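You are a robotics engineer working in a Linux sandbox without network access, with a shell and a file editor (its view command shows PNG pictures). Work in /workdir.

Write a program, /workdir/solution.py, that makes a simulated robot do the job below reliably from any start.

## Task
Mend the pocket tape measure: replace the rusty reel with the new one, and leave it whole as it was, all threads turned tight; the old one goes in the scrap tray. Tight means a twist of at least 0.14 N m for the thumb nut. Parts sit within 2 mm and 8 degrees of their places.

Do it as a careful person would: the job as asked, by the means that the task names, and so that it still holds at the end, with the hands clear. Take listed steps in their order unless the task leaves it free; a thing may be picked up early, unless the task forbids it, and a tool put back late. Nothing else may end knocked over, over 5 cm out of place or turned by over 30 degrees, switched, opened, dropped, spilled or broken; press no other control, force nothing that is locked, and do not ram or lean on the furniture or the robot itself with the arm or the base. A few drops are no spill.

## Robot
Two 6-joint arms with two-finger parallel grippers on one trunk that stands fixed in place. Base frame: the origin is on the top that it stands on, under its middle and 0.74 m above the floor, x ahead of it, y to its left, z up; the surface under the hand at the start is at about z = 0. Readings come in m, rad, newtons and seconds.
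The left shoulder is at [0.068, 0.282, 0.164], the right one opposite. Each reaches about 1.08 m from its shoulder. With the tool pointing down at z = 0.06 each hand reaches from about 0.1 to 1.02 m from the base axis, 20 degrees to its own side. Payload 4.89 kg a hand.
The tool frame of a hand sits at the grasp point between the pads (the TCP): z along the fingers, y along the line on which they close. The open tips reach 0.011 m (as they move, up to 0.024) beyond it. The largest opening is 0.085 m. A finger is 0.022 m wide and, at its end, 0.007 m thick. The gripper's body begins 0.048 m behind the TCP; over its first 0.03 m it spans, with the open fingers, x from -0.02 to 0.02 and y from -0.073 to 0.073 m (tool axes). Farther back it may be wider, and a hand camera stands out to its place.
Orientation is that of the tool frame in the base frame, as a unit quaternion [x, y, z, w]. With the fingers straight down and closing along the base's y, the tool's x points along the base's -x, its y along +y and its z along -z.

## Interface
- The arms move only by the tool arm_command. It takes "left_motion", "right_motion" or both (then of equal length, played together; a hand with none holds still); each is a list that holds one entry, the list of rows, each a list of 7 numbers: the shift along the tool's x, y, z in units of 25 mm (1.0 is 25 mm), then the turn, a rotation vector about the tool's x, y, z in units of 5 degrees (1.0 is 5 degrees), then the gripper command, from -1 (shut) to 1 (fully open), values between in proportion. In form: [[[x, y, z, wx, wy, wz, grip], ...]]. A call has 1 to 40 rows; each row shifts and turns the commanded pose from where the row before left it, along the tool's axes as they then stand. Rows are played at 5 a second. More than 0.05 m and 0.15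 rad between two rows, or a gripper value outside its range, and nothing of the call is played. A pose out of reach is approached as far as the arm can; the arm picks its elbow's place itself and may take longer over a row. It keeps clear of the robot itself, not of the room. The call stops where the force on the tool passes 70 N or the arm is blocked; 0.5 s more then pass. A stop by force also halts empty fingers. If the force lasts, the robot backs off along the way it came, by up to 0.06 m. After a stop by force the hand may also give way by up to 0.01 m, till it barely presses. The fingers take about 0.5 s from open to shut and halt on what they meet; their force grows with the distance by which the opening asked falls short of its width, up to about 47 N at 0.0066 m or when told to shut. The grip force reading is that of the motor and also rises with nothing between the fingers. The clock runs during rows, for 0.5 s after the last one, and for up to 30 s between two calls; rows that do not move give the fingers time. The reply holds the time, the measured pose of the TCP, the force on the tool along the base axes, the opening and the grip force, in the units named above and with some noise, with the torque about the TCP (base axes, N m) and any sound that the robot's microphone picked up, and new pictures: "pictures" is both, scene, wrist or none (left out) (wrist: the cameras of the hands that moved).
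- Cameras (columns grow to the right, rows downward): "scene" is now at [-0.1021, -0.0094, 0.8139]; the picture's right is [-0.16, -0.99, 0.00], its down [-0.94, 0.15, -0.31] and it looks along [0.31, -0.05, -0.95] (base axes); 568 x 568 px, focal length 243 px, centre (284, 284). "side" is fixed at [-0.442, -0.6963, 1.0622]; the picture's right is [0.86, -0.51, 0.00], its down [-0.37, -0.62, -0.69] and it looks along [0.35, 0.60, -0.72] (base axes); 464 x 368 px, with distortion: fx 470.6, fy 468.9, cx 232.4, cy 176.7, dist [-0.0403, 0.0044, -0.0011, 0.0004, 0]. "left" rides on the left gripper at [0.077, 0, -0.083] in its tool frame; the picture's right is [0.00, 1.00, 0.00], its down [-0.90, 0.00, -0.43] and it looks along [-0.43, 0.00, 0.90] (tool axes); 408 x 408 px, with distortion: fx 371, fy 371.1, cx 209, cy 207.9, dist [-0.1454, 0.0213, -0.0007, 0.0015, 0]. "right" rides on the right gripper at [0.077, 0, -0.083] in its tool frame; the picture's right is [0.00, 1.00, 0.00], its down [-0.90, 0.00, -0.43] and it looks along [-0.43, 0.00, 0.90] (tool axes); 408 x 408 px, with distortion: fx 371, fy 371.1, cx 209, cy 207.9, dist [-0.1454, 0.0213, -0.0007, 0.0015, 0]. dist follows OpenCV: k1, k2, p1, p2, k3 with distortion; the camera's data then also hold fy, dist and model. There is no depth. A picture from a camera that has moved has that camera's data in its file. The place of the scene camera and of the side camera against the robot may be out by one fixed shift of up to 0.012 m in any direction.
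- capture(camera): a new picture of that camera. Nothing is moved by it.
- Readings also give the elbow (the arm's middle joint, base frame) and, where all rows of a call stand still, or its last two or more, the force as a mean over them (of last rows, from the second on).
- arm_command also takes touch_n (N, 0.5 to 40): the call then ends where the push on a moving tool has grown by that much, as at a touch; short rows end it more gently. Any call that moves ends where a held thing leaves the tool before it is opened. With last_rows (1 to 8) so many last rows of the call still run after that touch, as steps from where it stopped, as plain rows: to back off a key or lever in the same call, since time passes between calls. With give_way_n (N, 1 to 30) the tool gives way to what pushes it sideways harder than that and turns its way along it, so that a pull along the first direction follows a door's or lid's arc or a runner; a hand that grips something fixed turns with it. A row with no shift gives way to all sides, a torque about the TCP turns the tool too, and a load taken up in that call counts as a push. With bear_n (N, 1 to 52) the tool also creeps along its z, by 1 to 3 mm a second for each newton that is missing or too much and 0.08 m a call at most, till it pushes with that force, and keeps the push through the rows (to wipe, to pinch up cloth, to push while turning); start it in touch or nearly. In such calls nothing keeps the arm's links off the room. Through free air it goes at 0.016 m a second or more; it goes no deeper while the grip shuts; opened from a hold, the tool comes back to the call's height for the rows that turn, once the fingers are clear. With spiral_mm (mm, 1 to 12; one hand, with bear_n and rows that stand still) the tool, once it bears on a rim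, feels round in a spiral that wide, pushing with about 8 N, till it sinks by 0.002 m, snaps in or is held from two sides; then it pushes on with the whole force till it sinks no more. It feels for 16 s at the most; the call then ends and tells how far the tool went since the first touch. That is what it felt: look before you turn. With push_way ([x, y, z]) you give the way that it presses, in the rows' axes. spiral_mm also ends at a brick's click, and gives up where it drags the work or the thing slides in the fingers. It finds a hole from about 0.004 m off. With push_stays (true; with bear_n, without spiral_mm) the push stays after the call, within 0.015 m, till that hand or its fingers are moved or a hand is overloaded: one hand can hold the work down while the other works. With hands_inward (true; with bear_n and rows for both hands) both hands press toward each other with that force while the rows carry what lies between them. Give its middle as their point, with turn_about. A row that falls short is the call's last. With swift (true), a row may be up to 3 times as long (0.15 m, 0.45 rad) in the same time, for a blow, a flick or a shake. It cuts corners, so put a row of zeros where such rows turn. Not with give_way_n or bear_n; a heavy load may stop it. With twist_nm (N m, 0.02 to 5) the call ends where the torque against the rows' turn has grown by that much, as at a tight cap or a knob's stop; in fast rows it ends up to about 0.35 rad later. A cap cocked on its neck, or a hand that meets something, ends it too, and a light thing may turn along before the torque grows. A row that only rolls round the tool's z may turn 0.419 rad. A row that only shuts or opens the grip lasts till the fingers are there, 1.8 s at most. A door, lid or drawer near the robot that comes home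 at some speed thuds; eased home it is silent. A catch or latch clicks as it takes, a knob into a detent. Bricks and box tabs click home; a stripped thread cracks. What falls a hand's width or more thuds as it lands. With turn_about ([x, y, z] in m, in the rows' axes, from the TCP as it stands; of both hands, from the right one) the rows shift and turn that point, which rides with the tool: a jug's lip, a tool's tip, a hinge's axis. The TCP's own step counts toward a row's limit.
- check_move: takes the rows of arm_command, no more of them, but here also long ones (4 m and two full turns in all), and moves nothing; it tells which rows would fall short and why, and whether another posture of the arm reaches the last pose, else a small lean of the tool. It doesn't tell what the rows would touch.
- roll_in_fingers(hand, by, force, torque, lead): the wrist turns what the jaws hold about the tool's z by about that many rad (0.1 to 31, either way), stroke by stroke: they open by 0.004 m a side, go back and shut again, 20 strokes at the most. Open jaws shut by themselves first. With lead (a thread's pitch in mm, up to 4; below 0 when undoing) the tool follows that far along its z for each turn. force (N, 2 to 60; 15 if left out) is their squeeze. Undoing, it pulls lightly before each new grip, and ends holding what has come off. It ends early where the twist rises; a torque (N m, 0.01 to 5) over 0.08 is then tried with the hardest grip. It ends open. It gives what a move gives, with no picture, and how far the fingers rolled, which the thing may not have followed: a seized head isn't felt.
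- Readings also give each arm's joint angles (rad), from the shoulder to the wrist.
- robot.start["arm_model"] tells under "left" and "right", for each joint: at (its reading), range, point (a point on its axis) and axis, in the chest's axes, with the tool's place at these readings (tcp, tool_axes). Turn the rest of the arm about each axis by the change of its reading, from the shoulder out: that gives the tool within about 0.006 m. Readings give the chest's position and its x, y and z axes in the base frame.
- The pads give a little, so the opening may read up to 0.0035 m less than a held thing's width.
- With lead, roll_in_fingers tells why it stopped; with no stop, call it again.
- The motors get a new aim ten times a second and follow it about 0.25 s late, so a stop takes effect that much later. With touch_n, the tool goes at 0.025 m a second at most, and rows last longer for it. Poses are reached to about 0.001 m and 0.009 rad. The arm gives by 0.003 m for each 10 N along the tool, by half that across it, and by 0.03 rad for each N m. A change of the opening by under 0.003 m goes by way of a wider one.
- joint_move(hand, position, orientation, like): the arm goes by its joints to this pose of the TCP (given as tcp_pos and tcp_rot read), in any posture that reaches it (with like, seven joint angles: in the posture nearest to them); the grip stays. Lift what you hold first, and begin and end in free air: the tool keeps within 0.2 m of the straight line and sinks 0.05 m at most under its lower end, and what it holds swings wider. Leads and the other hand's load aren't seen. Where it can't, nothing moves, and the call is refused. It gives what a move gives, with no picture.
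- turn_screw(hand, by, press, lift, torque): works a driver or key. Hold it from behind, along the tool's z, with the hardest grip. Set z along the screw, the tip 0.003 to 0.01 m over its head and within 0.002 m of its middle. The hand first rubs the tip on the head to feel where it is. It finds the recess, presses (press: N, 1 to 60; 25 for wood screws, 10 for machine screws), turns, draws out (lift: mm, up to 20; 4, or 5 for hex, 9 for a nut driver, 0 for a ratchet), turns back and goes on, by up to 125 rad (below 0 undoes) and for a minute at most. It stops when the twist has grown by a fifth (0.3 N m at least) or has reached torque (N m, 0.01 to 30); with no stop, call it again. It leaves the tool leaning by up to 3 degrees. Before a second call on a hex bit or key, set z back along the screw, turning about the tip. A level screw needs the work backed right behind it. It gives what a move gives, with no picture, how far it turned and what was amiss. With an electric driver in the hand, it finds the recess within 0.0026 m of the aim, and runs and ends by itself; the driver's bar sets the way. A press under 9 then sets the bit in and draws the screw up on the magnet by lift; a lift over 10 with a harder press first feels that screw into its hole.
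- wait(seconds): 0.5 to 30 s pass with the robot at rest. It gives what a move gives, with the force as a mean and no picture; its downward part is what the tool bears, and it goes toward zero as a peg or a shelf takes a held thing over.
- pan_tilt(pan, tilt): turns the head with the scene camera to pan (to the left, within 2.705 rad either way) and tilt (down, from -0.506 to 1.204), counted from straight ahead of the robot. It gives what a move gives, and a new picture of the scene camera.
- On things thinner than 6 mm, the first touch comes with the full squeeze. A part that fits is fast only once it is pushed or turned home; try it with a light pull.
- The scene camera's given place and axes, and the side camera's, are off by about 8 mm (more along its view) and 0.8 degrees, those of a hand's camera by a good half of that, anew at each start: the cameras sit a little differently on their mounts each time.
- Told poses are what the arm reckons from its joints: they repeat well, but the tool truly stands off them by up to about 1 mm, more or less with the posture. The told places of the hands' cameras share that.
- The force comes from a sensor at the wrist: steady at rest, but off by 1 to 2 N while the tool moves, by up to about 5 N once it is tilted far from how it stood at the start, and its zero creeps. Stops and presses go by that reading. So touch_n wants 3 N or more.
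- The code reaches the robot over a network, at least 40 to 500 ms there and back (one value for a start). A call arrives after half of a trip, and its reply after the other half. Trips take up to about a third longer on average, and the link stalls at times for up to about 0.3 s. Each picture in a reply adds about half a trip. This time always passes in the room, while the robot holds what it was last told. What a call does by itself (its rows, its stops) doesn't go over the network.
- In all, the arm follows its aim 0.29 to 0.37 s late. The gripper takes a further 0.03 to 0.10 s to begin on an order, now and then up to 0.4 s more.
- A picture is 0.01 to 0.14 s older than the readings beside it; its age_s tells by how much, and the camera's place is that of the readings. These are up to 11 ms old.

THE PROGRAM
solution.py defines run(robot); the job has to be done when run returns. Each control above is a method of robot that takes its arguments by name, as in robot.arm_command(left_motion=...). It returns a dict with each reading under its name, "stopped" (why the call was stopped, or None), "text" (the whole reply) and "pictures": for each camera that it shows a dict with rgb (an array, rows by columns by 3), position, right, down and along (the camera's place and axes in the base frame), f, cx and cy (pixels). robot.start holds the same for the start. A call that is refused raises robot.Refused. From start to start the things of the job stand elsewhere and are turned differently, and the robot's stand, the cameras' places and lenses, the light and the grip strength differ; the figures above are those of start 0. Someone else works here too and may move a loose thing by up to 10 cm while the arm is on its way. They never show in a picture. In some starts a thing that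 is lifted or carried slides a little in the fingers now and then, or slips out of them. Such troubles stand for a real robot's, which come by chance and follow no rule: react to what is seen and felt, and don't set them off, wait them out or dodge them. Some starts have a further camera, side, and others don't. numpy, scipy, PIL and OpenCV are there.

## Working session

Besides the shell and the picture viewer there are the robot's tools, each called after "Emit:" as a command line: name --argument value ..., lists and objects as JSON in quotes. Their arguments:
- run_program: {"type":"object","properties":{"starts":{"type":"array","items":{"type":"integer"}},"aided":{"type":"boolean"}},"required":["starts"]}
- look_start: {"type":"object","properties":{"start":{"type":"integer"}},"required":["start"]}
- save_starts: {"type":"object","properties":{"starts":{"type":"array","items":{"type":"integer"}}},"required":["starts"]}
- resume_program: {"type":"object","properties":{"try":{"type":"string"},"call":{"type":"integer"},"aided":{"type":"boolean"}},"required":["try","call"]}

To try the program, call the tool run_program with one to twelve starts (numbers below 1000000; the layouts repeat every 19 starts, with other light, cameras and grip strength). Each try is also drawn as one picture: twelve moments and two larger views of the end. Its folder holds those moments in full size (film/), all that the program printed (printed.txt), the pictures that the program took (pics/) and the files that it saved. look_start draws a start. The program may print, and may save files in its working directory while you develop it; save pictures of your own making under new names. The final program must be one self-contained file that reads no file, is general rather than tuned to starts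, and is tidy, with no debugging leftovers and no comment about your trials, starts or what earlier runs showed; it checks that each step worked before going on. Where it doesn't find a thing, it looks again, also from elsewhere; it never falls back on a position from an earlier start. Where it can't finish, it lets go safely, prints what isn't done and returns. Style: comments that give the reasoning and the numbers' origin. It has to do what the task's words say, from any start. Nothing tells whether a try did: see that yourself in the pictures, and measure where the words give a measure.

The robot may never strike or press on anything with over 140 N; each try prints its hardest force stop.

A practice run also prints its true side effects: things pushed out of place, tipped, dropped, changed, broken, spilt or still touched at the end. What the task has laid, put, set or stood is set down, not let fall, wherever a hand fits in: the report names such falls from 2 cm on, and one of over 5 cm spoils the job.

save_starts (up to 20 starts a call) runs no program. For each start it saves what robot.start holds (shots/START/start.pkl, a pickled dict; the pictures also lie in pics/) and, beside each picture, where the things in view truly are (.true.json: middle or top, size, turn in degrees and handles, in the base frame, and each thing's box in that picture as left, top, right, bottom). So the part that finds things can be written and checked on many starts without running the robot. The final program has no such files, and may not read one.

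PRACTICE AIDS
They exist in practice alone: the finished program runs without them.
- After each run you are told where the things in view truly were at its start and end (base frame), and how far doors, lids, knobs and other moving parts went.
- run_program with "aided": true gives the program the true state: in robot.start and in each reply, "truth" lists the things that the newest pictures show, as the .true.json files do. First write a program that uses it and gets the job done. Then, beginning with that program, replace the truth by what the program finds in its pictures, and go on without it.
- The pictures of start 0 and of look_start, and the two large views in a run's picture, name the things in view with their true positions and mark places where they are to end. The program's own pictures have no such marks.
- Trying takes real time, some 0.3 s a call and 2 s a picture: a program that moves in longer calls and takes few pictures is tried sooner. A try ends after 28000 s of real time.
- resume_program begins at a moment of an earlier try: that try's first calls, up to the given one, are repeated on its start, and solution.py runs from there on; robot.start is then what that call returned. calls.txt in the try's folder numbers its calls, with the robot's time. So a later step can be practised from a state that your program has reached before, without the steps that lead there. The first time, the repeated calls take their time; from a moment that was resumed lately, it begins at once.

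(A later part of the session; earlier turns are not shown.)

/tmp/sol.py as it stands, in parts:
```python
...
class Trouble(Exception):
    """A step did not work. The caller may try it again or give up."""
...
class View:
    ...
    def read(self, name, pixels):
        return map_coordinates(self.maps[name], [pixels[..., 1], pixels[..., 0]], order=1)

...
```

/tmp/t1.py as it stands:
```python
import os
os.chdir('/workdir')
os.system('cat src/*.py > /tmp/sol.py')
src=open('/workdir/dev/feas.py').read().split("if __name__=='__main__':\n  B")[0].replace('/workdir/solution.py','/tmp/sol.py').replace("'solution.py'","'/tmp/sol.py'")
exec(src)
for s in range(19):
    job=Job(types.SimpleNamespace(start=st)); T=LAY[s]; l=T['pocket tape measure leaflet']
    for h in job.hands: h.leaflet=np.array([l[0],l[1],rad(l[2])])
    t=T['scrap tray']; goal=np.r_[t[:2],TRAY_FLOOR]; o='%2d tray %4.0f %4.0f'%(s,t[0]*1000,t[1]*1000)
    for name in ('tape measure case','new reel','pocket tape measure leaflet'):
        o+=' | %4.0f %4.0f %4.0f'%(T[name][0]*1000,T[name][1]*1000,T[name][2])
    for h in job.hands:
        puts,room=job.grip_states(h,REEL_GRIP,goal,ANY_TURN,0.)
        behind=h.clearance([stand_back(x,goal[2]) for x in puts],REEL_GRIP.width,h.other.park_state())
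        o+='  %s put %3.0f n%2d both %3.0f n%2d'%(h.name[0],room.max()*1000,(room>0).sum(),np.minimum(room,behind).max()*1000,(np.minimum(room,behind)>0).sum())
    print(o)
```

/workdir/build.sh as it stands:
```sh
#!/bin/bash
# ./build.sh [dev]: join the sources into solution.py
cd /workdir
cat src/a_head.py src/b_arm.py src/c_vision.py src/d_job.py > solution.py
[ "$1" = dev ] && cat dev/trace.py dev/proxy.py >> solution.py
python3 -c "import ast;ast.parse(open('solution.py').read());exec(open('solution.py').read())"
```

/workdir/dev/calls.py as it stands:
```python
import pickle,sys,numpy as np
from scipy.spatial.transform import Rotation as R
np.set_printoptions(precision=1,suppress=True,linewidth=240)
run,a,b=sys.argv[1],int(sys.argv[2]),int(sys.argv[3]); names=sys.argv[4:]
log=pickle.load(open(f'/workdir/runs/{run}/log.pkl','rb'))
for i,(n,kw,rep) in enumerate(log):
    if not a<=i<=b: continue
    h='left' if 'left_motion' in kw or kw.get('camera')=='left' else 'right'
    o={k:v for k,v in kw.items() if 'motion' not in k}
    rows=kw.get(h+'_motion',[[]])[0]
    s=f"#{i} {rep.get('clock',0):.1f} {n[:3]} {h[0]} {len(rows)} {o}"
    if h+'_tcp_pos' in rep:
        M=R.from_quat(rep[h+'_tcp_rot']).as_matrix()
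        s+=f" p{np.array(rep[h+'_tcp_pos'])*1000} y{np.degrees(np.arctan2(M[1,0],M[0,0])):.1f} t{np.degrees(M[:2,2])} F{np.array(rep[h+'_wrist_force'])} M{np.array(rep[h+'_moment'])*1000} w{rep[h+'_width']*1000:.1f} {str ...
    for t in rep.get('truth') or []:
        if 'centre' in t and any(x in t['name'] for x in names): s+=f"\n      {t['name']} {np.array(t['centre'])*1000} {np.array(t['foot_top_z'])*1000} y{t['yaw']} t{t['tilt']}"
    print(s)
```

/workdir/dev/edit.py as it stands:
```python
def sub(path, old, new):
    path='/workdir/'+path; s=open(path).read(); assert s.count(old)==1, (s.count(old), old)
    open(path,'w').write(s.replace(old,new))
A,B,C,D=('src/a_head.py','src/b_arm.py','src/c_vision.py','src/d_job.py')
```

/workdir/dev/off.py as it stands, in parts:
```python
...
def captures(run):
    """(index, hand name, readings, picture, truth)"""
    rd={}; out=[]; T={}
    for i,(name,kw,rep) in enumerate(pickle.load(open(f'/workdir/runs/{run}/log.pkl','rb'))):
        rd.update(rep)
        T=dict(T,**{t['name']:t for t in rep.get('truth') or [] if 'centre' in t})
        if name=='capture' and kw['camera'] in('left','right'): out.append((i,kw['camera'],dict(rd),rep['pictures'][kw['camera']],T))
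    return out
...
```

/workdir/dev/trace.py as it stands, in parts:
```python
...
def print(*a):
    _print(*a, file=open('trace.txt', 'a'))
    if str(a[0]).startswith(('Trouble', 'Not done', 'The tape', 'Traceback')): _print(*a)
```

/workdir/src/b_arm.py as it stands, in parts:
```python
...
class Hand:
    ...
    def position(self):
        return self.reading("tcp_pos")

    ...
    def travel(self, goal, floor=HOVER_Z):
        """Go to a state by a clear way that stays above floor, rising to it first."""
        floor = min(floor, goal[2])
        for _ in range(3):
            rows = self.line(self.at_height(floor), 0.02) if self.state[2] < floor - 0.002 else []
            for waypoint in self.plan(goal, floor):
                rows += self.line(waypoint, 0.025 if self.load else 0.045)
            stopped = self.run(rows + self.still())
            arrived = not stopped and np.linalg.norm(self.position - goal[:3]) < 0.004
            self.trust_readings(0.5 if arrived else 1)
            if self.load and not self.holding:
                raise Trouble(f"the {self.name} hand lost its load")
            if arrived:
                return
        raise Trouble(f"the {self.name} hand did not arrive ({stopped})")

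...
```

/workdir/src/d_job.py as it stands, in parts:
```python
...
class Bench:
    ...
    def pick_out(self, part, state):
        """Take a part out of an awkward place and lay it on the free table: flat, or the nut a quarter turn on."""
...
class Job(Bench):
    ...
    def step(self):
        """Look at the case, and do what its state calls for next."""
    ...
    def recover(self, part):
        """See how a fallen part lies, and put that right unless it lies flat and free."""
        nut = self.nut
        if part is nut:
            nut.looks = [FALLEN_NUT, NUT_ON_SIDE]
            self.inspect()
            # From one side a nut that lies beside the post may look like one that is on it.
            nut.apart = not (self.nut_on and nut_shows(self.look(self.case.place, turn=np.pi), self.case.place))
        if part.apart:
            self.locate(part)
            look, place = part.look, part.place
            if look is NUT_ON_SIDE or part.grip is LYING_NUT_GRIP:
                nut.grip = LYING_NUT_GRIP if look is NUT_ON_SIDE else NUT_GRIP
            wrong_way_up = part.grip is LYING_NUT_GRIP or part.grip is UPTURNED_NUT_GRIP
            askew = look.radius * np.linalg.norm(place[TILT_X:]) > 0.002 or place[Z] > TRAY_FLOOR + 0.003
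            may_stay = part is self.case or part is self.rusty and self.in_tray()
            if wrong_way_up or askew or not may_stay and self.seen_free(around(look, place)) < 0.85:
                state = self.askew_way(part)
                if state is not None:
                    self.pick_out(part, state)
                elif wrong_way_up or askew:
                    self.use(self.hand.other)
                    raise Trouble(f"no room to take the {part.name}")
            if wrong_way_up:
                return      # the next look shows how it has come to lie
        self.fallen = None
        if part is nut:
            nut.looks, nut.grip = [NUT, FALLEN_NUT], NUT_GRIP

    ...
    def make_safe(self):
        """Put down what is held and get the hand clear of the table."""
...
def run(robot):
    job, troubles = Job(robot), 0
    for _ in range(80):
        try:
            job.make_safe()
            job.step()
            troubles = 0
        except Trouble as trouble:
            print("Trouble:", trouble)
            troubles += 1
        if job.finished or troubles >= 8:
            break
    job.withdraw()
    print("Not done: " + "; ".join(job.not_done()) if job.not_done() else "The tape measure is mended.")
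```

```bash
cd /workdir; cat > /tmp/e3.py <<'EOF'
exec(open('/workdir/dev/edit.py').read())
sub(D, """                if state is not None:
                    self.pick_out(part, state)
""", """                if state is not None:
                    self.shifted |= part is self.case
                    self.pick_out(part, state)
""")
sub(D, """    job, troubles = Job(robot), 0
    for _ in range(80):
        try:
            job.make_safe()
            job.step()
            troubles = 0
        except Trouble as trouble:
            print("Trouble:", trouble)
            troubles += 1
        if job.finished or troubles >= 8:
            break
""", """    job, troubles = Job(robot), []
    # The job takes 10 to 20 steps, and each slip adds 3 or 4.
    for _ in range(60):
        try:
            job.make_safe()
            job.step()
        except Trouble as trouble:
            print("Trouble:", trouble)
            troubles.append(str(trouble))
        if job.finished or troubles and troubles.count(troubles[-1]) >= 6:
            break
""")
sub(B, """raise Trouble(f"the {self.name} hand lost its load")""", """raise Trouble(f"the {self.name} hand lost its load at {np.round(self.position[:2], 3)}")""")
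EOF
python3 /tmp/e3.py; ./build.sh dev; sed -i 's/^    t=T\[.scrap tray.\]; goal=np.r_\[t\[:2\],TRAY_FLOOR\]/    t=T["scrap tray"]; job.tray.place=np.r_[t[:2],0,0,0,0]; goal=job.tray_goal()/' /tmp/t1.py; python3 /tmp/t1.py | cut -c1-20,75-
```

```text
 0 tray   -6 -217 | t  12 n22 both  12 n15  r put -18 n 0 both -18 n 0
 1 tray  156 -105 | t  63 n22 both  63 n22  r put  46 n22 both  46 n22
 2 tray   30 -173 | t -12 n 0 both -12 n 0  r put   9 n22 both   9 n19
 3 tray   28  182 | t   6 n22 both   6 n18  r put -15 n 0 both -15 n 0
 4 tray   68 -188 | t  23 n23 both  23 n18  r put  -7 n 0 both  -7 n 0
 5 tray  108 -170 | t  41 n22 both  41 n22  r put   8 n22 both   8 n18
 6 tray   91 -149 | t  19 n23 both  19 n17  r put  19 n22 both  19 n22
 7 tray  114 -127 | t  31 n22 both  31 n20  r put  31 n22 both  31 n22
 8 tray  132   10 | t  37 n14 both  15 n 7  r put  37 n13 both  15 n 7
 9 tray  177 -176 | t  98 n22 both  87 n22  r put  18 n22 both  18 n22
10 tray   78 -170 | t  19 n23 both  19 n17  r put   5 n22 both   5 n18
11 tray   80 -194 | t  34 n23 both  34 n19  r put -11 n 0 both -11 n 0
12 tray  129 -146 | t  48 n22 both  48 n22  r put  23 n22 both  23 n22
13 tray   44 -139 | t -21 n 0 both -21 n 0  r put  23 n22 both  23 n22
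14 tray  142 -169 | t  67 n22 both  67 n22  r put  15 n22 both  15 n19
15 tray  126 -172 | t  56 n22 both  56 n22  r put  10 n23 both  10 n19
16 tray   56 -229 | t  44 n22 both  42 n19  r put -30 n 0 both -30 n 0
17 tray   64 -200 | t  28 n23 both  28 n19  r put -15 n 0 both -15 n 0
18 tray  167 -123 | t  74 n22 both  67 n22  r put  39 n23 both  39 n23
```

Emit:
run_program --starts '[49,50,51,52,53,54,55,56,57,58,59,60]'

```text
start 49: the program ran to its end; ended at 897 s after 508 calls; force stops 0; side effects: none; picture: runs/029_start49/film.png
truly, at the start (base frame, m): tape measure case middle [0.244, 0.129, 0.017], turned -137.0 degrees; new reel middle [0.179, 0.346, 0.009], turned 49.0 degrees; tape measure cover middle [0.244, 0.129, 0.018], turned -137.0 degrees; thumb nut middle [0.245, 0.129, 0.031], turned -137.0 degrees; rusty reel middle [0.238, 0.126, 0.012], turned -137.0 degrees; scrap tray top [0.08, -0.194, 0.004], turned -101.0 degrees; pocket tape measure leaflet middle [0.428, -0.092, 0.133], turned -84.0 degrees; blue tray middle [0.213, 0.833, 0.015], turned -90.0 degrees
truly, at the end (base frame, m): tape measure case middle [0.244, 0.13, 0.017], turned -137.0 degrees; new reel middle [0.238, 0.128, 0.012], turned -137.0 degrees; tape measure cover middle [0.244, 0.13, 0.018], turned -137.0 degrees; thumb nut middle [0.245, 0.13, 0.031], turned -115.0 degrees; rusty reel middle [0.084, -0.188, 0.013], turned 95.0 degrees; scrap tray top [0.08, -0.194, 0.004], turned -101.0 degrees; pocket tape measure leaflet middle [0.428, -0.092, 0.133], turned -84.0 degrees; scrap tray middle [0.08, -0.194, 0.013], turned -101.0 degrees
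Trouble: the new reel slipped out
Trouble: the new reel stuck 8 mm over its seat
The tape measure is mended.

start 50: the program ran to its end; ended at 697 s after 413 calls; force stops 0; side effects: none; picture: runs/029_start50/film.png
truly, at the start (base frame, m): tape measure case middle [0.14, 0.042, 0.017], turned -94.0 degrees; new reel middle [0.253, 0.023, 0.009], turned -66.0 degrees; tape measure cover middle [0.14, 0.042, 0.018], turned -94.0 degrees; thumb nut middle [0.141, 0.043, 0.031], turned -94.0 degrees; scrap tray top [0.129, -0.146, 0.004], turned -74.0 degrees; pocket tape measure leaflet middle [0.419, 0.152, 0.133], turned -86.0 degrees
truly, at the end (base frame, m): tape measure case middle [0.141, 0.052, 0.017], turned -94.0 degrees; new reel middle [0.137, 0.046, 0.012], turned -94.0 degrees; tape measure cover middle [0.141, 0.052, 0.018], turned -94.0 degrees; thumb nut middle [0.141, 0.053, 0.031], turned 128.0 degrees; rusty reel middle [0.133, -0.15, 0.013], turned -42.0 degrees; scrap tray top [0.129, -0.146, 0.004], turned -74.0 degrees; scrap tray middle [0.129, -0.146, 0.013], turned -74.0 degrees
Trouble: the cover slipped out
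The tape measure is mended.

start 51: the program ran to its end; ended at 974 s after 538 calls; force stops 0; side effects: none; picture: runs/029_start51/film.png
truly, at the start (base frame, m): tape measure case middle [0.007, 0.107, 0.017], turned -39.0 degrees; new reel middle [0.171, 0.177, 0.009], turned 84.0 degrees; tape measure cover middle [0.007, 0.107, 0.018], turned -39.0 degrees; thumb nut middle [0.006, 0.108, 0.031], turned -39.0 degrees; scrap tray top [0.044, -0.139, 0.004], turned -89.0 degrees; pocket tape measure leaflet middle [0.367, 0.089, 0.133], turned -105.0 degrees
truly, at the end (base frame, m): tape measure case middle [0.007, 0.108, 0.017], turned -38.0 degrees; new reel middle [0.01, 0.101, 0.012], turned -37.0 degrees; tape measure cover middle [0.007, 0.108, 0.018], turned -38.0 degrees; thumb nut middle [0.006, 0.108, 0.031], turned -61.0 degrees; rusty reel middle [0.052, -0.136, 0.013], turned 24.0 degrees; scrap tray top [0.044, -0.139, 0.004], turned -89.0 degrees; pocket tape measure leaflet middle [0.367, 0.089, 0.133], turned -105.0 degrees; refill tray middle [0.04, 0.25, 0.006], turned -108.0 degrees
Trouble: the left hand lost its load at [0.1 0. ]
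Trouble: the cover slid in the fingers
The tape measure is mended.

start 52: the program ran to its end; ended at 690 s after 401 calls; force stops 0; side effects: none; picture: runs/029_start52/film.png
truly, at the start (base frame, m): tape measure case middle [0.224, 0.129, 0.017], turned -122.0 degrees; new reel middle [0.234, -0.015, 0.009], turned -161.0 degrees; tape measure cover middle [0.224, 0.129, 0.018], turned -122.0 degrees; thumb nut middle [0.225, 0.13, 0.031], turned -122.0 degrees; scrap tray top [0.142, -0.169, 0.004], turned -121.0 degrees; pocket tape measure leaflet middle [0.421, 0.034, 0.133], turned -92.0 degrees
truly, at the end (base frame, m): tape measure case middle [0.224, 0.138, 0.017], turned -127.0 degrees; new reel middle [0.218, 0.134, 0.012], turned -126.0 degrees; tape measure cover middle [0.224, 0.138, 0.018], turned -127.0 degrees; thumb nut middle [0.225, 0.139, 0.031], turned 75.0 degrees; rusty reel middle [0.144, -0.174, 0.013], turned -59.0 degrees; scrap tray top [0.142, -0.169, 0.004], turned -121.0 degrees; pocket tape measure leaflet middle [0.421, 0.034, 0.133], turned -92.0 degrees; refill tray middle [0.075, 0.216, 0.006], turned -75.0 degrees
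Trouble: the new reel slid in the fingers
The tape measure is mended.

start 53: the program ran to its end; ended at 725 s after 437 calls; force stops 0; side effects: none; picture: runs/029_start53/film.png
truly, at the start (base frame, m): tape measure case middle [0.228, 0.094, 0.017], turned -121.0 degrees; new reel middle [0.11, 0.208, 0.013], turned -165.0 degrees; tape measure cover middle [0.228, 0.094, 0.018], turned -121.0 degrees; thumb nut middle [0.229, 0.095, 0.031], turned -121.0 degrees; rusty reel middle [0.222, 0.09, 0.012], turned -121.0 degrees; scrap tray top [0.126, -0.172, 0.004], turned -80.0 degrees; pocket tape measure leaflet middle [0.403, 0.045, 0.133], turned -85.0 degrees
truly, at the end (base frame, m): tape measure case middle [0.233, 0.104, 0.017], turned -122.0 degrees; new reel middle [0.227, 0.1, 0.012], turned -123.0 degrees; tape measure cover middle [0.233, 0.103, 0.018], turned -122.0 degrees; thumb nut middle [0.234, 0.105, 0.031], turned 42.0 degrees; rusty reel middle [0.13, -0.175, 0.013], turned -42.0 degrees; scrap tray top [0.126, -0.172, 0.004], turned -80.0 degrees; pocket tape measure leaflet middle [0.403, 0.045, 0.133], turned -85.0 degrees; refill tray middle [0.118, 0.238, 0.006], turned -83.0 degrees
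The tape measure is mended.

start 54: the program ran to its end; ended at 1217 s after 562 calls; force stops 0; side effects: none; picture: runs/029_start54/film.png
truly, at the start (base frame, m): tape measure case middle [0.109, -0.023, 0.017], turned -39.0 degrees; new reel middle [0.042, 0.148, 0.013], turned -82.0 degrees; tape measure cover middle [0.109, -0.023, 0.018], turned -39.0 degrees; thumb nut middle [0.108, -0.022, 0.031], turned -39.0 degrees; scrap tray top [0.056, -0.229, 0.004], turned -118.0 degrees; pocket tape measure leaflet middle [0.331, 0.039, 0.133], turned -96.0 degrees
truly, at the end (base frame, m): tape measure case middle [0.169, -0.097, 0.017], turned 134.0 degrees; new reel middle [0.158, -0.088, 0.026], turned 93.0 degrees; tape measure cover middle [-0.071, -0.144, 0.007], turned 156.0 degrees; thumb nut middle [0.155, 0.05, 0.006], turned -129.0 degrees; rusty reel middle [0.058, -0.225, 0.013], turned 72.0 degrees; scrap tray top [0.056, -0.229, 0.004], turned -118.0 degrees; pocket tape measure leaflet middle [0.331, 0.039, 0.133], turned -96.0 degrees; refill tray middle [0.011, 0.144, 0.006], turned -81.0 degrees
Trouble: the rusty reel slipped out
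Trouble: the left hand lost its load at [ 0.1 -0.1]
Trouble: the new reel was not found
Trouble: the new reel was not found
Trouble: the new reel was not found
Trouble: the new reel was not found
Trouble: the new reel was not found
Trouble: the new reel was not found
Not done: the new reel is not in; the tape measure is not screwed shut; the nut is not tight; the tape measure may not lie as it lay

start 55: the program ran to its end; ended at 1054 s after 591 calls; force stops 0; side effects: none; picture: runs/029_start55/film.png
truly, at the start (base frame, m): tape measure case middle [0.118, -0.012, 0.017], turned -111.0 degrees; new reel middle [0.097, 0.128, 0.013], turned -93.0 degrees; tape measure cover middle [0.118, -0.012, 0.018], turned -111.0 degrees; thumb nut middle [0.119, -0.011, 0.031], turned -111.0 degrees; scrap tray top [0.064, -0.2, 0.004], turned -81.0 degrees; pocket tape measure leaflet middle [0.425, 0.093, 0.133], turned -74.0 degrees
truly, at the end (base frame, m): tape measure case middle [0.118, -0.012, 0.017], turned -111.0 degrees; new reel middle [0.113, -0.017, 0.012], turned -110.0 degrees; tape measure cover middle [0.118, -0.012, 0.018], turned -111.0 degrees; thumb nut middle [0.119, -0.011, 0.031], turned -178.0 degrees; rusty reel middle [0.067, -0.192, 0.013], turned 110.0 degrees; scrap tray top [0.064, -0.2, 0.004], turned -81.0 degrees; pocket tape measure leaflet middle [0.425, 0.093, 0.133], turned -74.0 degrees; refill tray middle [0.139, 0.133, 0.006], turned -106.0 degrees
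Trouble: the cover slid in the fingers
Trouble: the tape measure slipped out
The tape measure is mended.

start 56: the program ran to its end; ended at 1000 s after 576 calls; force stops 0; side effects: none; picture: runs/029_start56/film.png
truly, at the start (base frame, m): tape measure case middle [0.104, 0.068, 0.017], turned -104.0 degrees; new reel middle [0.192, 0.042, 0.009], turned -80.0 degrees; tape measure cover middle [0.104, 0.068, 0.018], turned -104.0 degrees; thumb nut middle [0.104, 0.07, 0.031], turned -104.0 degrees; scrap tray top [0.167, -0.123, 0.004], turned -95.0 degrees; pocket tape measure leaflet middle [0.429, 0.009, 0.133], turned -102.0 degrees
truly, at the end (base frame, m): tape measure case middle [0.103, 0.069, 0.017], turned -102.0 degrees; new reel middle [0.099, 0.064, 0.012], turned -101.0 degrees; tape measure cover middle [0.103, 0.069, 0.018], turned -102.0 degrees; thumb nut middle [0.103, 0.07, 0.031], turned -118.0 degrees; scrap tray top [0.167, -0.124, 0.004], turned -95.0 degrees; pocket tape measure leaflet middle [0.429, 0.009, 0.133], turned -102.0 degrees; refill tray middle [0.07, 0.237, 0.006], turned -122.0 degrees
Trouble: no clear way for the left hand
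Trouble: the new reel stuck 1 mm over its seat
Trouble: the left hand lost its load at [0.1 0.1]
The tape measure is mended.

start 57: the program ran to its end; ended at 976 s after 541 calls; force stops 0; side effects: none; picture: runs/029_start57/film.png
truly, at the start (base frame, m): tape measure case middle [0.111, 0.011, 0.017], turned -125.0 degrees; new reel middle [0.04, 0.202, 0.013], turned 64.0 degrees; tape measure cover middle [0.111, 0.011, 0.018], turned -125.0 degrees; thumb nut middle [0.112, 0.012, 0.031], turned -125.0 degrees; scrap tray top [-0.006, -0.217, 0.004], turned -73.0 degrees; pocket tape measure leaflet middle [0.298, -0.026, 0.133], turned -100.0 degrees
truly, at the end (base frame, m): tape measure case middle [0.111, 0.01, 0.017], turned -125.0 degrees; new reel middle [0.104, 0.007, 0.012], turned -124.0 degrees; tape measure cover middle [0.111, 0.01, 0.018], turned -125.0 degrees; thumb nut middle [0.111, 0.011, 0.031], turned 172.0 degrees; rusty reel middle [-0.001, -0.212, 0.013], turned 64.0 degrees; scrap tray top [-0.006, -0.217, 0.004], turned -73.0 degrees; pocket tape measure leaflet middle [0.298, -0.026, 0.133], turned -100.0 degrees; refill tray middle [0.049, 0.166, 0.006], turned -103.0 degrees
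The tape measure is mended.

start 58: the program ran to its end; ended at 636 s after 366 calls; force stops 0; side effects: none; picture: runs/029_start58/film.png
truly, at the start (base frame, m): new reel middle [0.252, 0.226, 0.009], turned 102.0 degrees; tape measure cover middle [0.13, 0.106, 0.018], turned -145.0 degrees; thumb nut middle [0.131, 0.107, 0.031], turned -145.0 degrees; scrap tray top [0.156, -0.105, 0.004], turned -104.0 degrees; pocket tape measure leaflet middle [0.414, 0.06, 0.133], turned -94.0 degrees; scrap tray middle [0.156, -0.105, 0.013], turned -104.0 degrees; refill tray middle [0.08, 0.278, 0.006], turned -86.0 degrees
truly, at the end (base frame, m): new reel middle [0.138, 0.08, 0.012], turned -149.0 degrees; tape measure cover middle [0.145, 0.08, 0.018], turned -148.0 degrees; thumb nut middle [0.146, 0.081, 0.031], turned 54.0 degrees; rusty reel middle [0.16, -0.111, 0.013], turned -57.0 degrees; scrap tray top [0.156, -0.105, 0.004], turned -104.0 degrees; scrap tray middle [0.156, -0.105, 0.013], turned -104.0 degrees; pocket tape measure leaflet middle [0.414, 0.06, 0.133], turned -94.0 degrees
Trouble: the new reel slid in the fingers
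The tape measure is mended.

start 59: the program ran to its end; ended at 794 s after 483 calls; force stops 0; side effects: none; picture: runs/029_start59/film.png
truly, at the start (base frame, m): tape measure case middle [0.167, -0.08, 0.017], turned -92.0 degrees; new reel middle [0.064, 0.273, 0.013], turned -45.0 degrees; tape measure cover middle [0.167, -0.08, 0.018], turned -92.0 degrees; thumb nut middle [0.167, -0.078, 0.031], turned -92.0 degrees; scrap tray top [0.03, -0.173, 0.004], turned -100.0 degrees; pocket tape measure leaflet middle [0.383, 0.049, 0.133], turned -91.0 degrees
truly, at the end (base frame, m): tape measure case middle [0.175, -0.08, 0.017], turned -93.0 degrees; new reel middle [0.171, -0.086, 0.012], turned -92.0 degrees; tape measure cover middle [0.175, -0.08, 0.018], turned -93.0 degrees; thumb nut middle [0.175, -0.079, 0.031], turned 102.0 degrees; rusty reel middle [0.041, -0.169, 0.013], turned -41.0 degrees; scrap tray top [0.03, -0.173, 0.004], turned -100.0 degrees; pocket tape measure leaflet middle [0.383, 0.049, 0.133], turned -91.0 degrees; scrap tray middle [0.03, -0.173, 0.013], turned -100.0 degrees
The tape measure is mended.

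start 60: the program ran to its end; ended at 884 s after 491 calls; force stops 0; side effects: none; picture: runs/029_start60/film.png
truly, at the start (base frame, m): tape measure case middle [0.125, -0.03, 0.017], turned 42.0 degrees; new reel middle [0.024, -0.107, 0.009], turned 67.0 degrees; tape measure cover middle [0.125, -0.03, 0.018], turned 42.0 degrees; thumb nut middle [0.124, -0.031, 0.031], turned 42.0 degrees; scrap tray top [0.028, 0.182, 0.004], turned 64.0 degrees
truly, at the end (base frame, m): tape measure case middle [0.126, -0.031, 0.017], turned 42.0 degrees; new reel middle [0.132, -0.029, 0.012], turned 41.0 degrees; tape measure cover middle [0.125, -0.031, 0.018], turned 42.0 degrees; thumb nut middle [0.125, -0.032, 0.031], turned -14.0 degrees; rusty reel middle [0.033, 0.195, 0.013], turned 171.0 degrees; scrap tray top [0.028, 0.182, 0.004], turned 64.0 degrees; refill tray middle [0.054, -0.269, 0.006], turned 100.0 degrees
The tape measure is mended.
```

```bash
cd /workdir; cut -c1-200 runs/029_start54/trace.txt | sed -n 14,75p; ls runs/029_start54 runs/029_start54/film
```

```text
[154 #78] pinned [-0.9 -0.2 -2.3] [-0.8 -1.5 32.3] turner [0.  1.  0.2]
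[167 #86] wrench True 2/26 2/26 2/18 -2/18 0/26 2/26 4/18 -3/18 [ 2.3 -1.   0.1] [-0.7 -0.5 32.4]
[190 #96] see tape measure CLOSED_CASE (125.9 -99.3 0.0 y125.6) 1.00 
   strokes 312+2:? 313+1:? 314+0:? 313+1:? 314+0:? 314+0:? 314+0:? 314+0:?
[330 #172] take thumb nut w18.9  (0.3 0.1 -28.5 y103.2) 0.83 
[336 #177] held True (-0.2 -0.1 -28.5 y103.3) 0.50 fit 
[342 #180] let go thumb nut (154.6 49.9 -0.1 y133.4) F [0.3 0.7 0.5] case 0.46 
[347 #184] see tape measure CLOSED_CASE (125.2 -94.3 0.0 y132.4) 0.98 
[362 #189] take cover w57.3  (0.8 0.0 -24.9 y50.3) 0.94 
[368 #192] held True (1.1 -0.6 -24.9 y50.5) 0.99 fit 
[374 #195] let go cover (-69.5 -144.6 0.2 y155.6) F [0.8 0.1 0.6] case 0.98 
[379 #199] see tape measure RUSTY_IN_CASE (125.1 -94.4 0.0 y133.2) 0.75 
[382 #201] tray (57.1 -233.1 0.0 y0.0) 
[385 #203] see tape measure RUSTY_IN_CASE (125.1 -94.3 0.0 y132.4) 0.73 
[385 #203] use left
[421 #218] calib left 0.073 [ 3.2 -2.2 -0.2  3.4 -3.   1.4] 0.75
[424 #220] see tape measure RUSTY_IN_CASE (125.7 -95.5 0.0 y133.3) 0.80 
[431 #224] take rusty reel w44.0  (-0.0 -0.2 -33.8 y49.1) 0.99 
Trouble: the rusty reel slipped out
[434 #225] make safe [125.8 -95.6  73.8] [-0.9 -0.3 -0.6] w0.0 stopped in row 7 (left hand): the held thing left the tool; the commanded pose is now the measured one
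[451 #235] round rusty reel RUSTY_REEL (125.0 -97.4 2.8 y126.1) tilt 1 1.00 true None None None
[451 #235] askew way (array([125.2, -97.9,  36.6]), array([271.1,   1. ,  -0.3])) free 0.68
[468 #242] held True (0.4 0.5 -34.2 y-144.8) 0.94 fit 
[474 #245] let go rusty reel (200.2 -265.6 0.4 y80.3) F [ 0.3 -0.1  0.6] case 0.80 
[494 #259] calib left 0.099 [  2.4  -2.3   1.    4.5   1.5 -12.4] 0.77
[496 #261] see tape measure EMPTY_CASE (124.0 -97.7 0.0 y132.7) 0.82 
[498 #263] tray (53.3 -231.5 0.0 y0.0) 
[500 #265] see rusty reel RUSTY_REEL (200.7 -265.0 0.0 y95.7) 1.00 
[502 #267] see rusty reel RUSTY_REEL (200.5 -264.8 0.0 y94.8) 1.00 
[509 #271] take rusty reel w44.5  (0.3 -0.3 -34.4 y50.1) 0.97 
[514 #274] held True (-0.2 -0.3 -34.4 y49.8) 0.92 fit 
[520 #277] let go rusty reel (52.3 -231.9 4.1 y80.1) F [ 0.3 -0.6  1. ] case 0.82 
[524 #281] see rusty reel RUSTY_REEL (52.6 -231.8 4.0 y-97.2) 1.00 
[526 #283] see tape measure EMPTY_CASE (124.0 -97.6 0.0 y132.7) 0.81 
[529 #285] see new reel NEW_REEL (13.5 156.3 4.0 y-80.3) 0.61 
[541 #289] take new reel w44.5  (1.0 -0.2 -34.2 y49.6) 0.77 
[548 #292] held True (0.1 -0.4 -34.2 y48.2) 0.62 fit 
Trouble: the left hand lost its load at [ 0.1 -0.1]
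[551 #293] make safe [123.7 -98.   74.8] [-0.3 -0.5 -0.4] w0.0 stopped in row 4 (left hand): the held thing left the tool; the commanded pose is now the measured one
[567 #303] ROUND MISS new reel NEW_REEL (124.1 -97.9 40.6 y133.0) tilt 0 0.13 true None None None
[586 #311] ROUND MISS new reel NEW_REEL (124.1 -97.9 40.6 y133.0) tilt 0 0.13 true None None None
[620 #324] use right
Trouble: the new reel was not found
[673 #346] ROUND MISS new reel NEW_REEL (124.1 -97.9 40.6 y133.0) tilt 0 0.14 true None None None
[692 #354] ROUND MISS new reel NEW_REEL (124.1 -97.9 40.6 y133.0) tilt 0 0.14 true None None None
[725 #367] use left
Trouble: the new reel was not found
[779 #389] ROUND MISS new reel NEW_REEL (124.1 -97.9 40.6 y133.0) tilt 0 0.13 true None None None
[799 #397] ROUND MISS new reel NEW_REEL (124.1 -97.9 40.6 y133.0) tilt 0 0.38 true None None None
[830 #409] ROUND MISS new reel NEW_REEL (158.4 -95.8 0.0 y0.0) tilt 0 0.16 true None None None
[852 #418] use right
Trouble: the new reel was not found
[905 #440] ROUND MISS new reel NEW_REEL (124.1 -97.9 40.6 y133.0) tilt 0 0.14 true None None None
[925 #448] ROUND MISS new reel NEW_REEL (124.1 -97.9 40.6 y133.0) tilt 0 0.14 true None None None
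[958 #461] use left
Trouble: the new reel was not found
[1012 #483] ROUND MISS new reel NEW_REEL (124.1 -97.9 40.6 y133.0) tilt 0 0.13 true None None None
[1032 #491] ROUND MISS new reel NEW_REEL (124.1 -97.9 40.6 y133.0) tilt 0 0.13 true None None None
[1066 #504] use right
Trouble: the new reel was not found
[1119 #526] ROUND MISS new reel NEW_REEL (124.1 -97.9 40.6 y133.0) tilt 0 0.16 true None None None
[1138 #534] ROUND MISS new reel NEW_REEL (124.1 -97.9 40.6 y133.0) tilt 0 0.14 true None None None
runs/029_start54:
calls.txt
film
film.png
log.pkl
pics
printed.txt
solution.py
trace.txt

runs/029_start54/film:
00_0s.png
01_44s.png
02_85s.png
03_139s.png
04_196s.png
05_279s.png
06_402s.png
07_557s.png
08_726s.png
09_915s.png
10_1077s.png
11_1217s.png
```

```bash
cd /workdir; cut -c1-200 runs/029_start49/trace.txt | sed -n 18,60p; echo; cut -c1-200 runs/029_start56/trace.txt
```

```text
[301 #171] take thumb nut w18.8  (0.5 0.3 -28.7 y63.3) 0.64 
[306 #176] held True (0.7 0.4 -28.7 y63.4) 0.80 fit 
[312 #179] let go thumb nut (199.9 34.8 -0.0 y93.2) F [-0.4 -0.1  1. ] case 0.42 
[316 #183] see tape measure CLOSED_CASE (202.6 132.7 0.0 y100.2) 0.97 
[326 #187] take cover w57.2  (0.4 -0.2 -24.9 y-130.2) 0.98 
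[330 #190] held True (0.3 -0.5 -24.9 y-130.5) 1.00 fit 
[336 #193] let go cover (245.2 246.1 0.1 y94.4) F [-0.7  0.   1.8] case 0.97 
[340 #197] see tape measure RUSTY_IN_CASE (201.6 132.0 0.0 y101.9) 0.80 
[346 #199] tray (81.8 -195.9 0.0 y0.0) 
[349 #201] see tape measure RUSTY_IN_CASE (201.7 133.0 0.0 y101.5) 0.78 
[349 #201] use left
[386 #216] calib left 0.073 [ 0.1  2.3 -4.5  7.6 -6.5 14.5] 0.81
[388 #218] see tape measure RUSTY_IN_CASE (202.6 131.9 0.0 y98.9) 0.89 
[395 #222] take rusty reel w44.8  (0.5 -0.4 -33.8 y49.7) 1.00 
[401 #225] held True (0.6 -0.4 -33.8 y49.6) 1.00 fit 
[408 #228] let go rusty reel (81.3 -196.0 4.0 y94.3) F [0.7 0.3 0.6] case 0.89 
[411 #232] see rusty reel RUSTY_REEL (81.2 -196.4 4.0 y106.7) 1.00 
[429 #244] calib left 0.099 [-0.7  1.9 -3.6  6.7 -2.7 -6.5] 0.84
[431 #246] see tape measure EMPTY_CASE (202.7 131.5 0.0 y99.7) 0.93 
[435 #248] see new reel NEW_REEL (172.4 340.0 0.0 y49.7) 0.88 
[435 #248] use right
[459 #253] see new reel NEW_REEL (171.3 341.1 0.0 y50.5) 0.80 
[468 #257] take new reel w45.2 lean15 (-5.5 -0.0 -35.1 y82.3) 0.59 
[474 #260] held True (-5.4 -0.5 -35.1 y78.4) 0.67 fit 
[480 #263] let go new reel (156.2 -40.9 -0.2 y48.4) F [0.9 0.2 1.2] case 0.93 
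[484 #267] see new reel NEW_REEL (156.4 -40.6 0.0 y52.0) 0.71 
[491 #271] take new reel w45.6  (-0.0 0.2 -33.8 y64.5) 0.52 
Trouble: the new reel slipped out
[493 #272] make safe [156.7 -40.7  63.9] [ 0.3 -0.2  0.3] w0.0 stopped in row 7 (right hand): the held thing left the tool; the commanded pose is now the measured one
[506 #282] round new reel NEW_REEL (155.6 -40.8 -1.5 y53.9) tilt 0 0.79 true None None None
[510 #284] see tape measure EMPTY_CASE (202.2 132.3 0.0 y99.6) 0.67 
[512 #286] see new reel NEW_REEL (155.1 -40.0 0.0 y54.5) 0.86 
[524 #290] take new reel w45.6  (1.3 0.1 -34.5 y64.8) 0.62 
[528 #293] held True (2.0 0.4 -34.5 y69.3) 0.67 fit 
Trouble: the new reel stuck 8 mm over its seat
[561 #299] make safe [201.2 131.7  45.4] [-1.2 -1.2  3. ] w44.5 None
[567 #303] held True (2.2 0.7 -34.5 y77.8) 0.46 fit 
[572 #306] let go new reel (155.3 -39.2 1.6 y107.9) F [-0.1 -0.1  1.2] case 0.69 
[577 #310] see tape measure EMPTY_CASE (202.2 133.2 0.0 y96.3) 0.77 
[579 #312] see new reel NEW_REEL (155.0 -39.4 0.0 y104.6) 0.71 
[586 #316] take new reel w45.2  (-0.2 0.5 -34.7 y65.5) 0.50 
[590 #319] held True (-0.2 0.6 -34.7 y64.6) 0.67 fit 
[599 #322] seated after 2 calls, gap 0.1

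[19 #11] leaflet (424.3 12.1 0.0 y-102.0) ['', '', '']
[41 #23] calib right 0.096 [-1.   2.2 -5.4 -3.1  2.1 -9.9] 0.99
[43 #25] see tape measure CLOSED_CASE (103.3 70.4 0.0 y-103.0) 1.00 
[49 #29] take tape measure w19.3  (-0.1 -0.8 -53.4 y74.9) 1.00 
[54 #32] held True (0.0 -0.6 -53.4 y74.5) 1.00 fit 
[60 #35] let go tape measure (185.2 169.4 0.0 y-105.6) F [ 0.  -0.9  1.1] case 1.00 
[64 #39] see tape measure CLOSED_CASE (185.0 169.4 0.0 y-105.7) 1.00 
[71 #43] nut top 60.3
   strokes 13+301:?
[88 #55] see tape measure CLOSED_CASE (184.1 169.3 0.0 y-164.4) 0.99 
[88 #55] stance right toward -172 bank -50 room 16
[104 #63] see tape measure CLOSED_CASE (183.5 170.7 0.0 y-124.8) 0.99 
[104 #63] stance right toward -172 bank -50 room 15
Trouble: no clear way for the left hand
[127 #74] see tape measure CLOSED_CASE (183.3 171.0 0.0 y-125.6) 0.98 
   strokes 0+314:?
[147 #86] see tape measure CLOSED_CASE (181.8 171.8 0.0 y-171.2) 0.99 
[147 #86] stance left toward -83 bank 50 room 26
[147 #86] use left
[166 #89] make safe [278.9 179.8 358.3] [-0.5 -0.6  0.1] w0.0 None
[187 #102] calib left 0.096 [ 0.3  2.6  7.4 -6.2 -4.8  0.1] 0.97
[189 #104] see tape measure CLOSED_CASE (181.7 171.5 0.0 y-170.6) 1.00 
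[189 #104] stance left toward -83 bank 50 room 26
[204 #112] see tape measure CLOSED_CASE (181.2 171.0 0.0 y-41.7) 0.99 
[204 #112] stance left toward -90 bank 50 room 26
[240 #124] pinned [ 1.6 -0.6 -2.3] [-1.5  0.1 30.2] turner [ 1.3 -1.3 -0.1]
[253 #132] wrench True -3/24 -2/25 4/19 -5/18 -4/24 -2/24 0/18 -6/18 [-0.7 -0.5  2.7] [ 0.8 -0.6 30.5]
[284 #145] see tape measure CLOSED_CASE (181.1 171.0 0.0 y-43.1) 0.98 
   strokes 314+0:? 314+0:? 314+0:? 314+0:? 315+0:? 313+1:? 314+0:? 315+0:?
[419 #221] take thumb nut w18.4  (0.1 -0.3 -28.2 y20.6) 0.51 
[424 #226] held True (-0.1 -0.4 -28.2 y20.6) 0.57 fit 
[430 #229] let go thumb nut (275.1 199.9 -0.4 y-39.4) F [-0.3 -0.5 -0.1] case 0.37 
[434 #233] see tape measure CLOSED_CASE (183.6 168.9 0.0 y-40.5) 0.99 
[441 #237] take cover w57.2  (-0.1 0.0 -23.9 y50.7) 0.99 
[447 #240] held True (-0.8 0.1 -23.9 y50.4) 0.88 fit 
[453 #243] let go cover (320.4 335.1 0.0 y-39.8) F [ 0.7 -1.   0.4] case 0.99 
[458 #247] see tape measure RUSTY_IN_CASE (183.6 168.1 0.0 y-40.6) 0.86 
[461 #249] tray (166.4 -119.8 0.0 y0.0) 
[464 #251] see tape measure RUSTY_IN_CASE (183.4 168.2 0.0 y-40.8) 0.86 
[471 #255] take rusty reel w45.2  (0.1 -0.1 -33.8 y50.1) 0.94 
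[476 #258] held True (-0.1 0.0 -33.8 y49.6) 0.98 fit 
[482 #261] let go rusty reel (166.1 -119.7 4.1 y-40.5) F [ 0.6 -0.5 -0.2] case 0.86 
[486 #265] see rusty reel RUSTY_REEL (166.0 -119.8 4.0 y-29.9) 1.00 
[489 #268] see tape measure EMPTY_CASE (183.1 168.7 0.0 y-40.7) 0.89 
[491 #270] see new reel NEW_REEL (193.6 50.0 0.0 y-80.2) 0.90 
[498 #274] take new reel w44.8  (0.5 0.2 -33.8 y50.3) 0.80 
[503 #277] held True (1.2 0.0 -33.8 y46.5) 0.66 fit 
Trouble: the new reel stuck 1 mm over its seat
[537 #283] make safe [182.4 170.   37.8] [-0.8 -1.3  4. ] w44.5 None
[542 #287] held True (1.1 -0.0 -33.8 y46.8) 0.68 fit 
[547 #290] let go new reel (170.0 50.6 1.3 y-43.2) F [-0.1 -1.6 -0.3] case 0.63 
[551 #294] see tape measure EMPTY_CASE (182.5 170.4 0.0 y-43.6) 0.78 
[553 #296] see new reel NEW_REEL (170.0 51.6 0.0 y-43.8) 0.81 
[560 #300] take new reel w44.8  (0.9 0.2 -34.3 y49.1) 0.79 
[564 #303] held True (0.9 0.3 -34.3 y48.8) 0.70 fit 
[574 #306] seated after 2 calls, gap -0.1
[574 #306] let go new reel (182.2 169.7 2.9 y-43.5) F [ 0.5 -0.8  0. ] case 0.66 
[577 #310] see tape measure NEW_IN_CASE (182.1 170.0 0.0 y-43.0) 0.78 
[580 #312] see cover COVER (320.6 334.5 0.0 y-39.7) 0.99 
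[587 #316] take cover w57.2  (-0.4 0.0 -24.9 y50.3) 0.99 
[592 #319] held True (0.2 0.2 -24.9 y50.4) 0.99 fit 
[600 #322] seated after 2 calls, gap 0.3
[600 #322] let go cover (182.6 169.7 11.3 y-42.9) F [ 0.3 -1.   0.5] case 0.94 
[603 #326] see tape measure CLOSED_CASE (182.4 170.2 0.0 y-43.0) 0.98 
[605 #328] see thumb nut NUT (275.3 199.4 0.0 y0.0) 0.57 
[612 #332] take thumb nut w18.4  (-0.3 -0.1 -27.9 y104.9) 0.54 
[616 #335] held True (0.4 -0.1 -27.9 y104.9) 0.47 fit 
[620 #338] seated after 2 calls, gap 0.7
[620 #338] let go thumb nut (182.2 170.1 31.7 y0.1) F [ 0.  -1.   0.1] case 0.98 
[623 #342] see tape measure CLOSED_CASE (182.7 171.7 0.0 y-42.7) 1.00 
   strokes 314+0:? 314+0:? 314+0:? 314+0:? 313+1:? 314+0:? 282+32:? 4+310:?
[763 #418] nut top 60.0
[763 #418] make safe [185.7 171.4  75.3] [ 0.4 -0.5 -0.5] w0.0 None
[765 #421] see tape measure CLOSED_CASE (185.7 171.3 0.0 y-30.1) 1.00 
[765 #421] stance left toward -83 bank 50 room 25
[775 #429] see tape measure CLOSED_CASE (185.9 171.4 0.0 y-38.2) 1.00 
[775 #429] stance left toward -90 bank 50 room 27
[813 #442] pinned [ 0.4 -0.2 -2.3] [ 1.   0.9 29.9] turner [ 2.1 -1.8  0.1]
[907 #532] wrench True -5/25 -4/25 w-5 w-4 w-3 -2/19 3/19 4/19 6/19 7/19 11/19 9/19 11/19 11/19 17/19 w8 16/19 -6/25 -6/25 w-7 w-7 w-7 5/20 17/20 w5 18/20 w6 17/20 w6 19/20 w8 20/20 w11 26/20 w7 25/20
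[939 #545] see tape measure CLOSED_CASE (189.2 171.3 0.0 y-44.9) 1.00 
[939 #545] rel ?
[944 #549] take tape measure w20.0  (-0.2 -0.0 -53.7 y-119.9) 0.98 
Trouble: the left hand lost its load at [0.1 0.1]
[949 #551] make safe [103.1  70.8  93.3] [ 0.5 -1.1 -0.3] w0.0 stopped in row 9 (left hand): the held thing left the tool; the commanded pose is now the measured one
[960 #560] round tape measure CLOSED_CASE (126.4 98.0 -0.2 y-88.6) tilt 0 0.18 true None None None
[978 #562] see tape measure CLOSED_CASE (126.3 97.7 0.0 y-88.9) 1.00 
[978 #562] rel ?
[984 #566] take tape measure w19.3  (0.1 -0.2 -53.6 y164.5) 1.00 
[992 #570] let go tape measure (102.9 70.6 0.1 y-102.9) F [ 0.3 -0.9  0.7] case 1.00 
[995 #574] see tape measure CLOSED_CASE (102.9 70.5 0.0 y-102.2) 1.00 
[995 #574] rel ?
The tape measure is mended.
```

```bash
cd /workdir; cat dev/off.py; python3 dev/calls.py 029_start54 290 304 | cut -c1-220
```

```text
"""Offline harness: rebuild Views from logs."""
import pickle,types,sys,time,glob
src="".join(open(f"/workdir/src/{f}").read() for f in ("a_head.py","b_arm.py","c_vision.py"))
exec(src)
sys.path.insert(0,'/workdir/dev'); from mont import montage
np.set_printoptions(precision=1,suppress=True,linewidth=220)
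def fakehand(name): return types.SimpleNamespace(name=name,camera_fix=np.zeros(6))
def mkview(h,rd,pic):
    h.position=np.array(rd[h.name+'_tcp_pos']); h.axes=Rotation.from_quat(rd[h.name+'_tcp_rot']).as_matrix(); h.width=rd[h.name+'_width']
    return View(h,pic)
def captures(run):
    """(index, hand name, readings, picture, truth)"""
    rd={}; out=[]; T={}
    for i,(name,kw,rep) in enumerate(pickle.load(open(f'/workdir/runs/{run}/log.pkl','rb'))):
        rd.update(rep)
        T=dict(T,**{t['name']:t for t in rep.get('truth') or [] if 'centre' in t})
        if name=='capture' and kw['camera'] in('left','right'): out.append((i,kw['camera'],dict(rd),rep['pictures'][kw['camera']],T))
    return out
def tplace(T,name):
    t=T[name]; y=rad(t['yaw']); off={'reel':[.0078,-.0031],'nut':[0,0],'case':[.0013,0],'cover':[.0013,0]}.get(name.split()[-1],[0,0])
    return np.r_[np.array(t['centre'][:2])-spin(y)[:2,:2]@off,t['foot_top_z'][0],y,0,0]
def fm(p): return '(%.1f %.1f %.1f y%.1f t%.1f %.1f)'%(*(p[:3]*1000),*np.degrees([wrap(p[3]),p[4],p[5]]))
def draw(v,look,place,k=3,half=90):
    im=cv2.resize(v.picture['rgb'][...,::-1],None,fx=k,fy=k,interpolation=cv2.INTER_CUBIC)
    pts,found,ac,w=match_edges(v,look,place,v.hand.camera_fix,2); u=v.project(to_base(pts,place))
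    for a,b,ww in zip(u,found,w):
        ok=np.linalg.norm(a-b)<.9 and ww>.3
        cv2.circle(im,tuple(((a+.5)*k).astype(int).tolist()),1,(0,255,0) if ok else (0,0,255),-1)
    c=(np.clip(v.project(place[:3]+look.top*UP),half,408-half)*k).astype(int)
    return im[c[1]-half*k:c[1]+half*k,c[0]-half*k:c[0]+half*k].copy()
#290 543.6 arm l 7 {} p[ 13.4 156.   74.3] y-130.2 t[ 0.4 -0.2] F[-0.4  0.2 -1.1] M[-40. -60.  10.] w44.5 None
#291 548.7 arm l 21 {} p[ 116.8 -148.4   74.8] y83.2 t[ 0.3 -0.3] F[ 0.  -0.1 -0.6] M[ 0. 10. 10.] w44.5 None
#292 0.0 cap l 0 {'camera': 'left'}
#293 551.0 arm l 4 {} p[123.7 -98.   74.8] y84.7 t[0. 0.] F[-0.3 -0.5 -0.4] M[ 80. -40.  30.] w0.0 stopped in row 4 (left hand): the held thing left 
#294 552.2 arm l 1 {} p[123.8 -98.1  74.7] y84.7 t[0. 0.] F[-0.2 -0.4  0.5] M[ 60. -50.  30.] w14.7 None
#295 553.1 arm l 1 {} p[123.8 -98.1  74.7] y84.7 t[0. 0.] F[-0.3 -0.4  0.6] M[ 50. -60.  40.] w14.7 None
#296 557.2 arm l 16 {} p[ 140.4 -105.2  109.7] y-23.7 t[-0.1  0. ] F[-0.5  0.   0.2] M[  0. -60.  20.] w73.9 None
#297 0.0 cap l 0 {'camera': 'left'}
#298 560.7 arm l 13 {} p[131.4 -82.  109.3] y66.3 t[ 0.  -0.3] F[-0.6 -1.   1. ] M[ 150. -100.   10.] w73.9 None
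#299 0.0 cap l 0 {'camera': 'left'}
#300 564.1 arm l 12 {} p[109.5 -87.7 109.6] y146.2 t[0.1 0.1] F[-0.3 -0.1  0. ] M[ 40. -50.  10.] w73.9 None
#301 0.0 cap l 0 {'camera': 'left'}
#302 567.6 arm l 13 {} p[ 114.4 -112.4  109.1] y-123.8 t[-0.3  0.2] F[-0.9 -0.2 -0.2] M[  10. -110.   20.] w73.9 None
#303 0.0 cap l 0 {'camera': 'left'}
#304 576.4 arm l 2 {} p[ 114.2 -112.4  110.2] y-123.4 t[0.3 0. ] F[-0.5  0.7  0.7] M[-110.  -60.   10.] w73.9 None
```

```bash
cd /workdir; cat > /tmp/v1.py <<'EOF'
exec(open('/workdir/dev/off.py').read())
run=sys.argv[1]; ids=list(map(int,sys.argv[2:]))
ims=[c[3]['rgb'][...,::-1].copy() for c in captures(run) if c[0] in ids]
n=3; ims+= [np.zeros_like(ims[0])]*((-len(ims))%n)
cv2.imwrite('/tmp/m.png',np.vstack([np.hstack(ims[i:i+n]) for i in range(0,len(ims),n)]))
EOF
python3 /tmp/v1.py 029_start54 285 292 297 299 301 303
```

```text
(no output)
```

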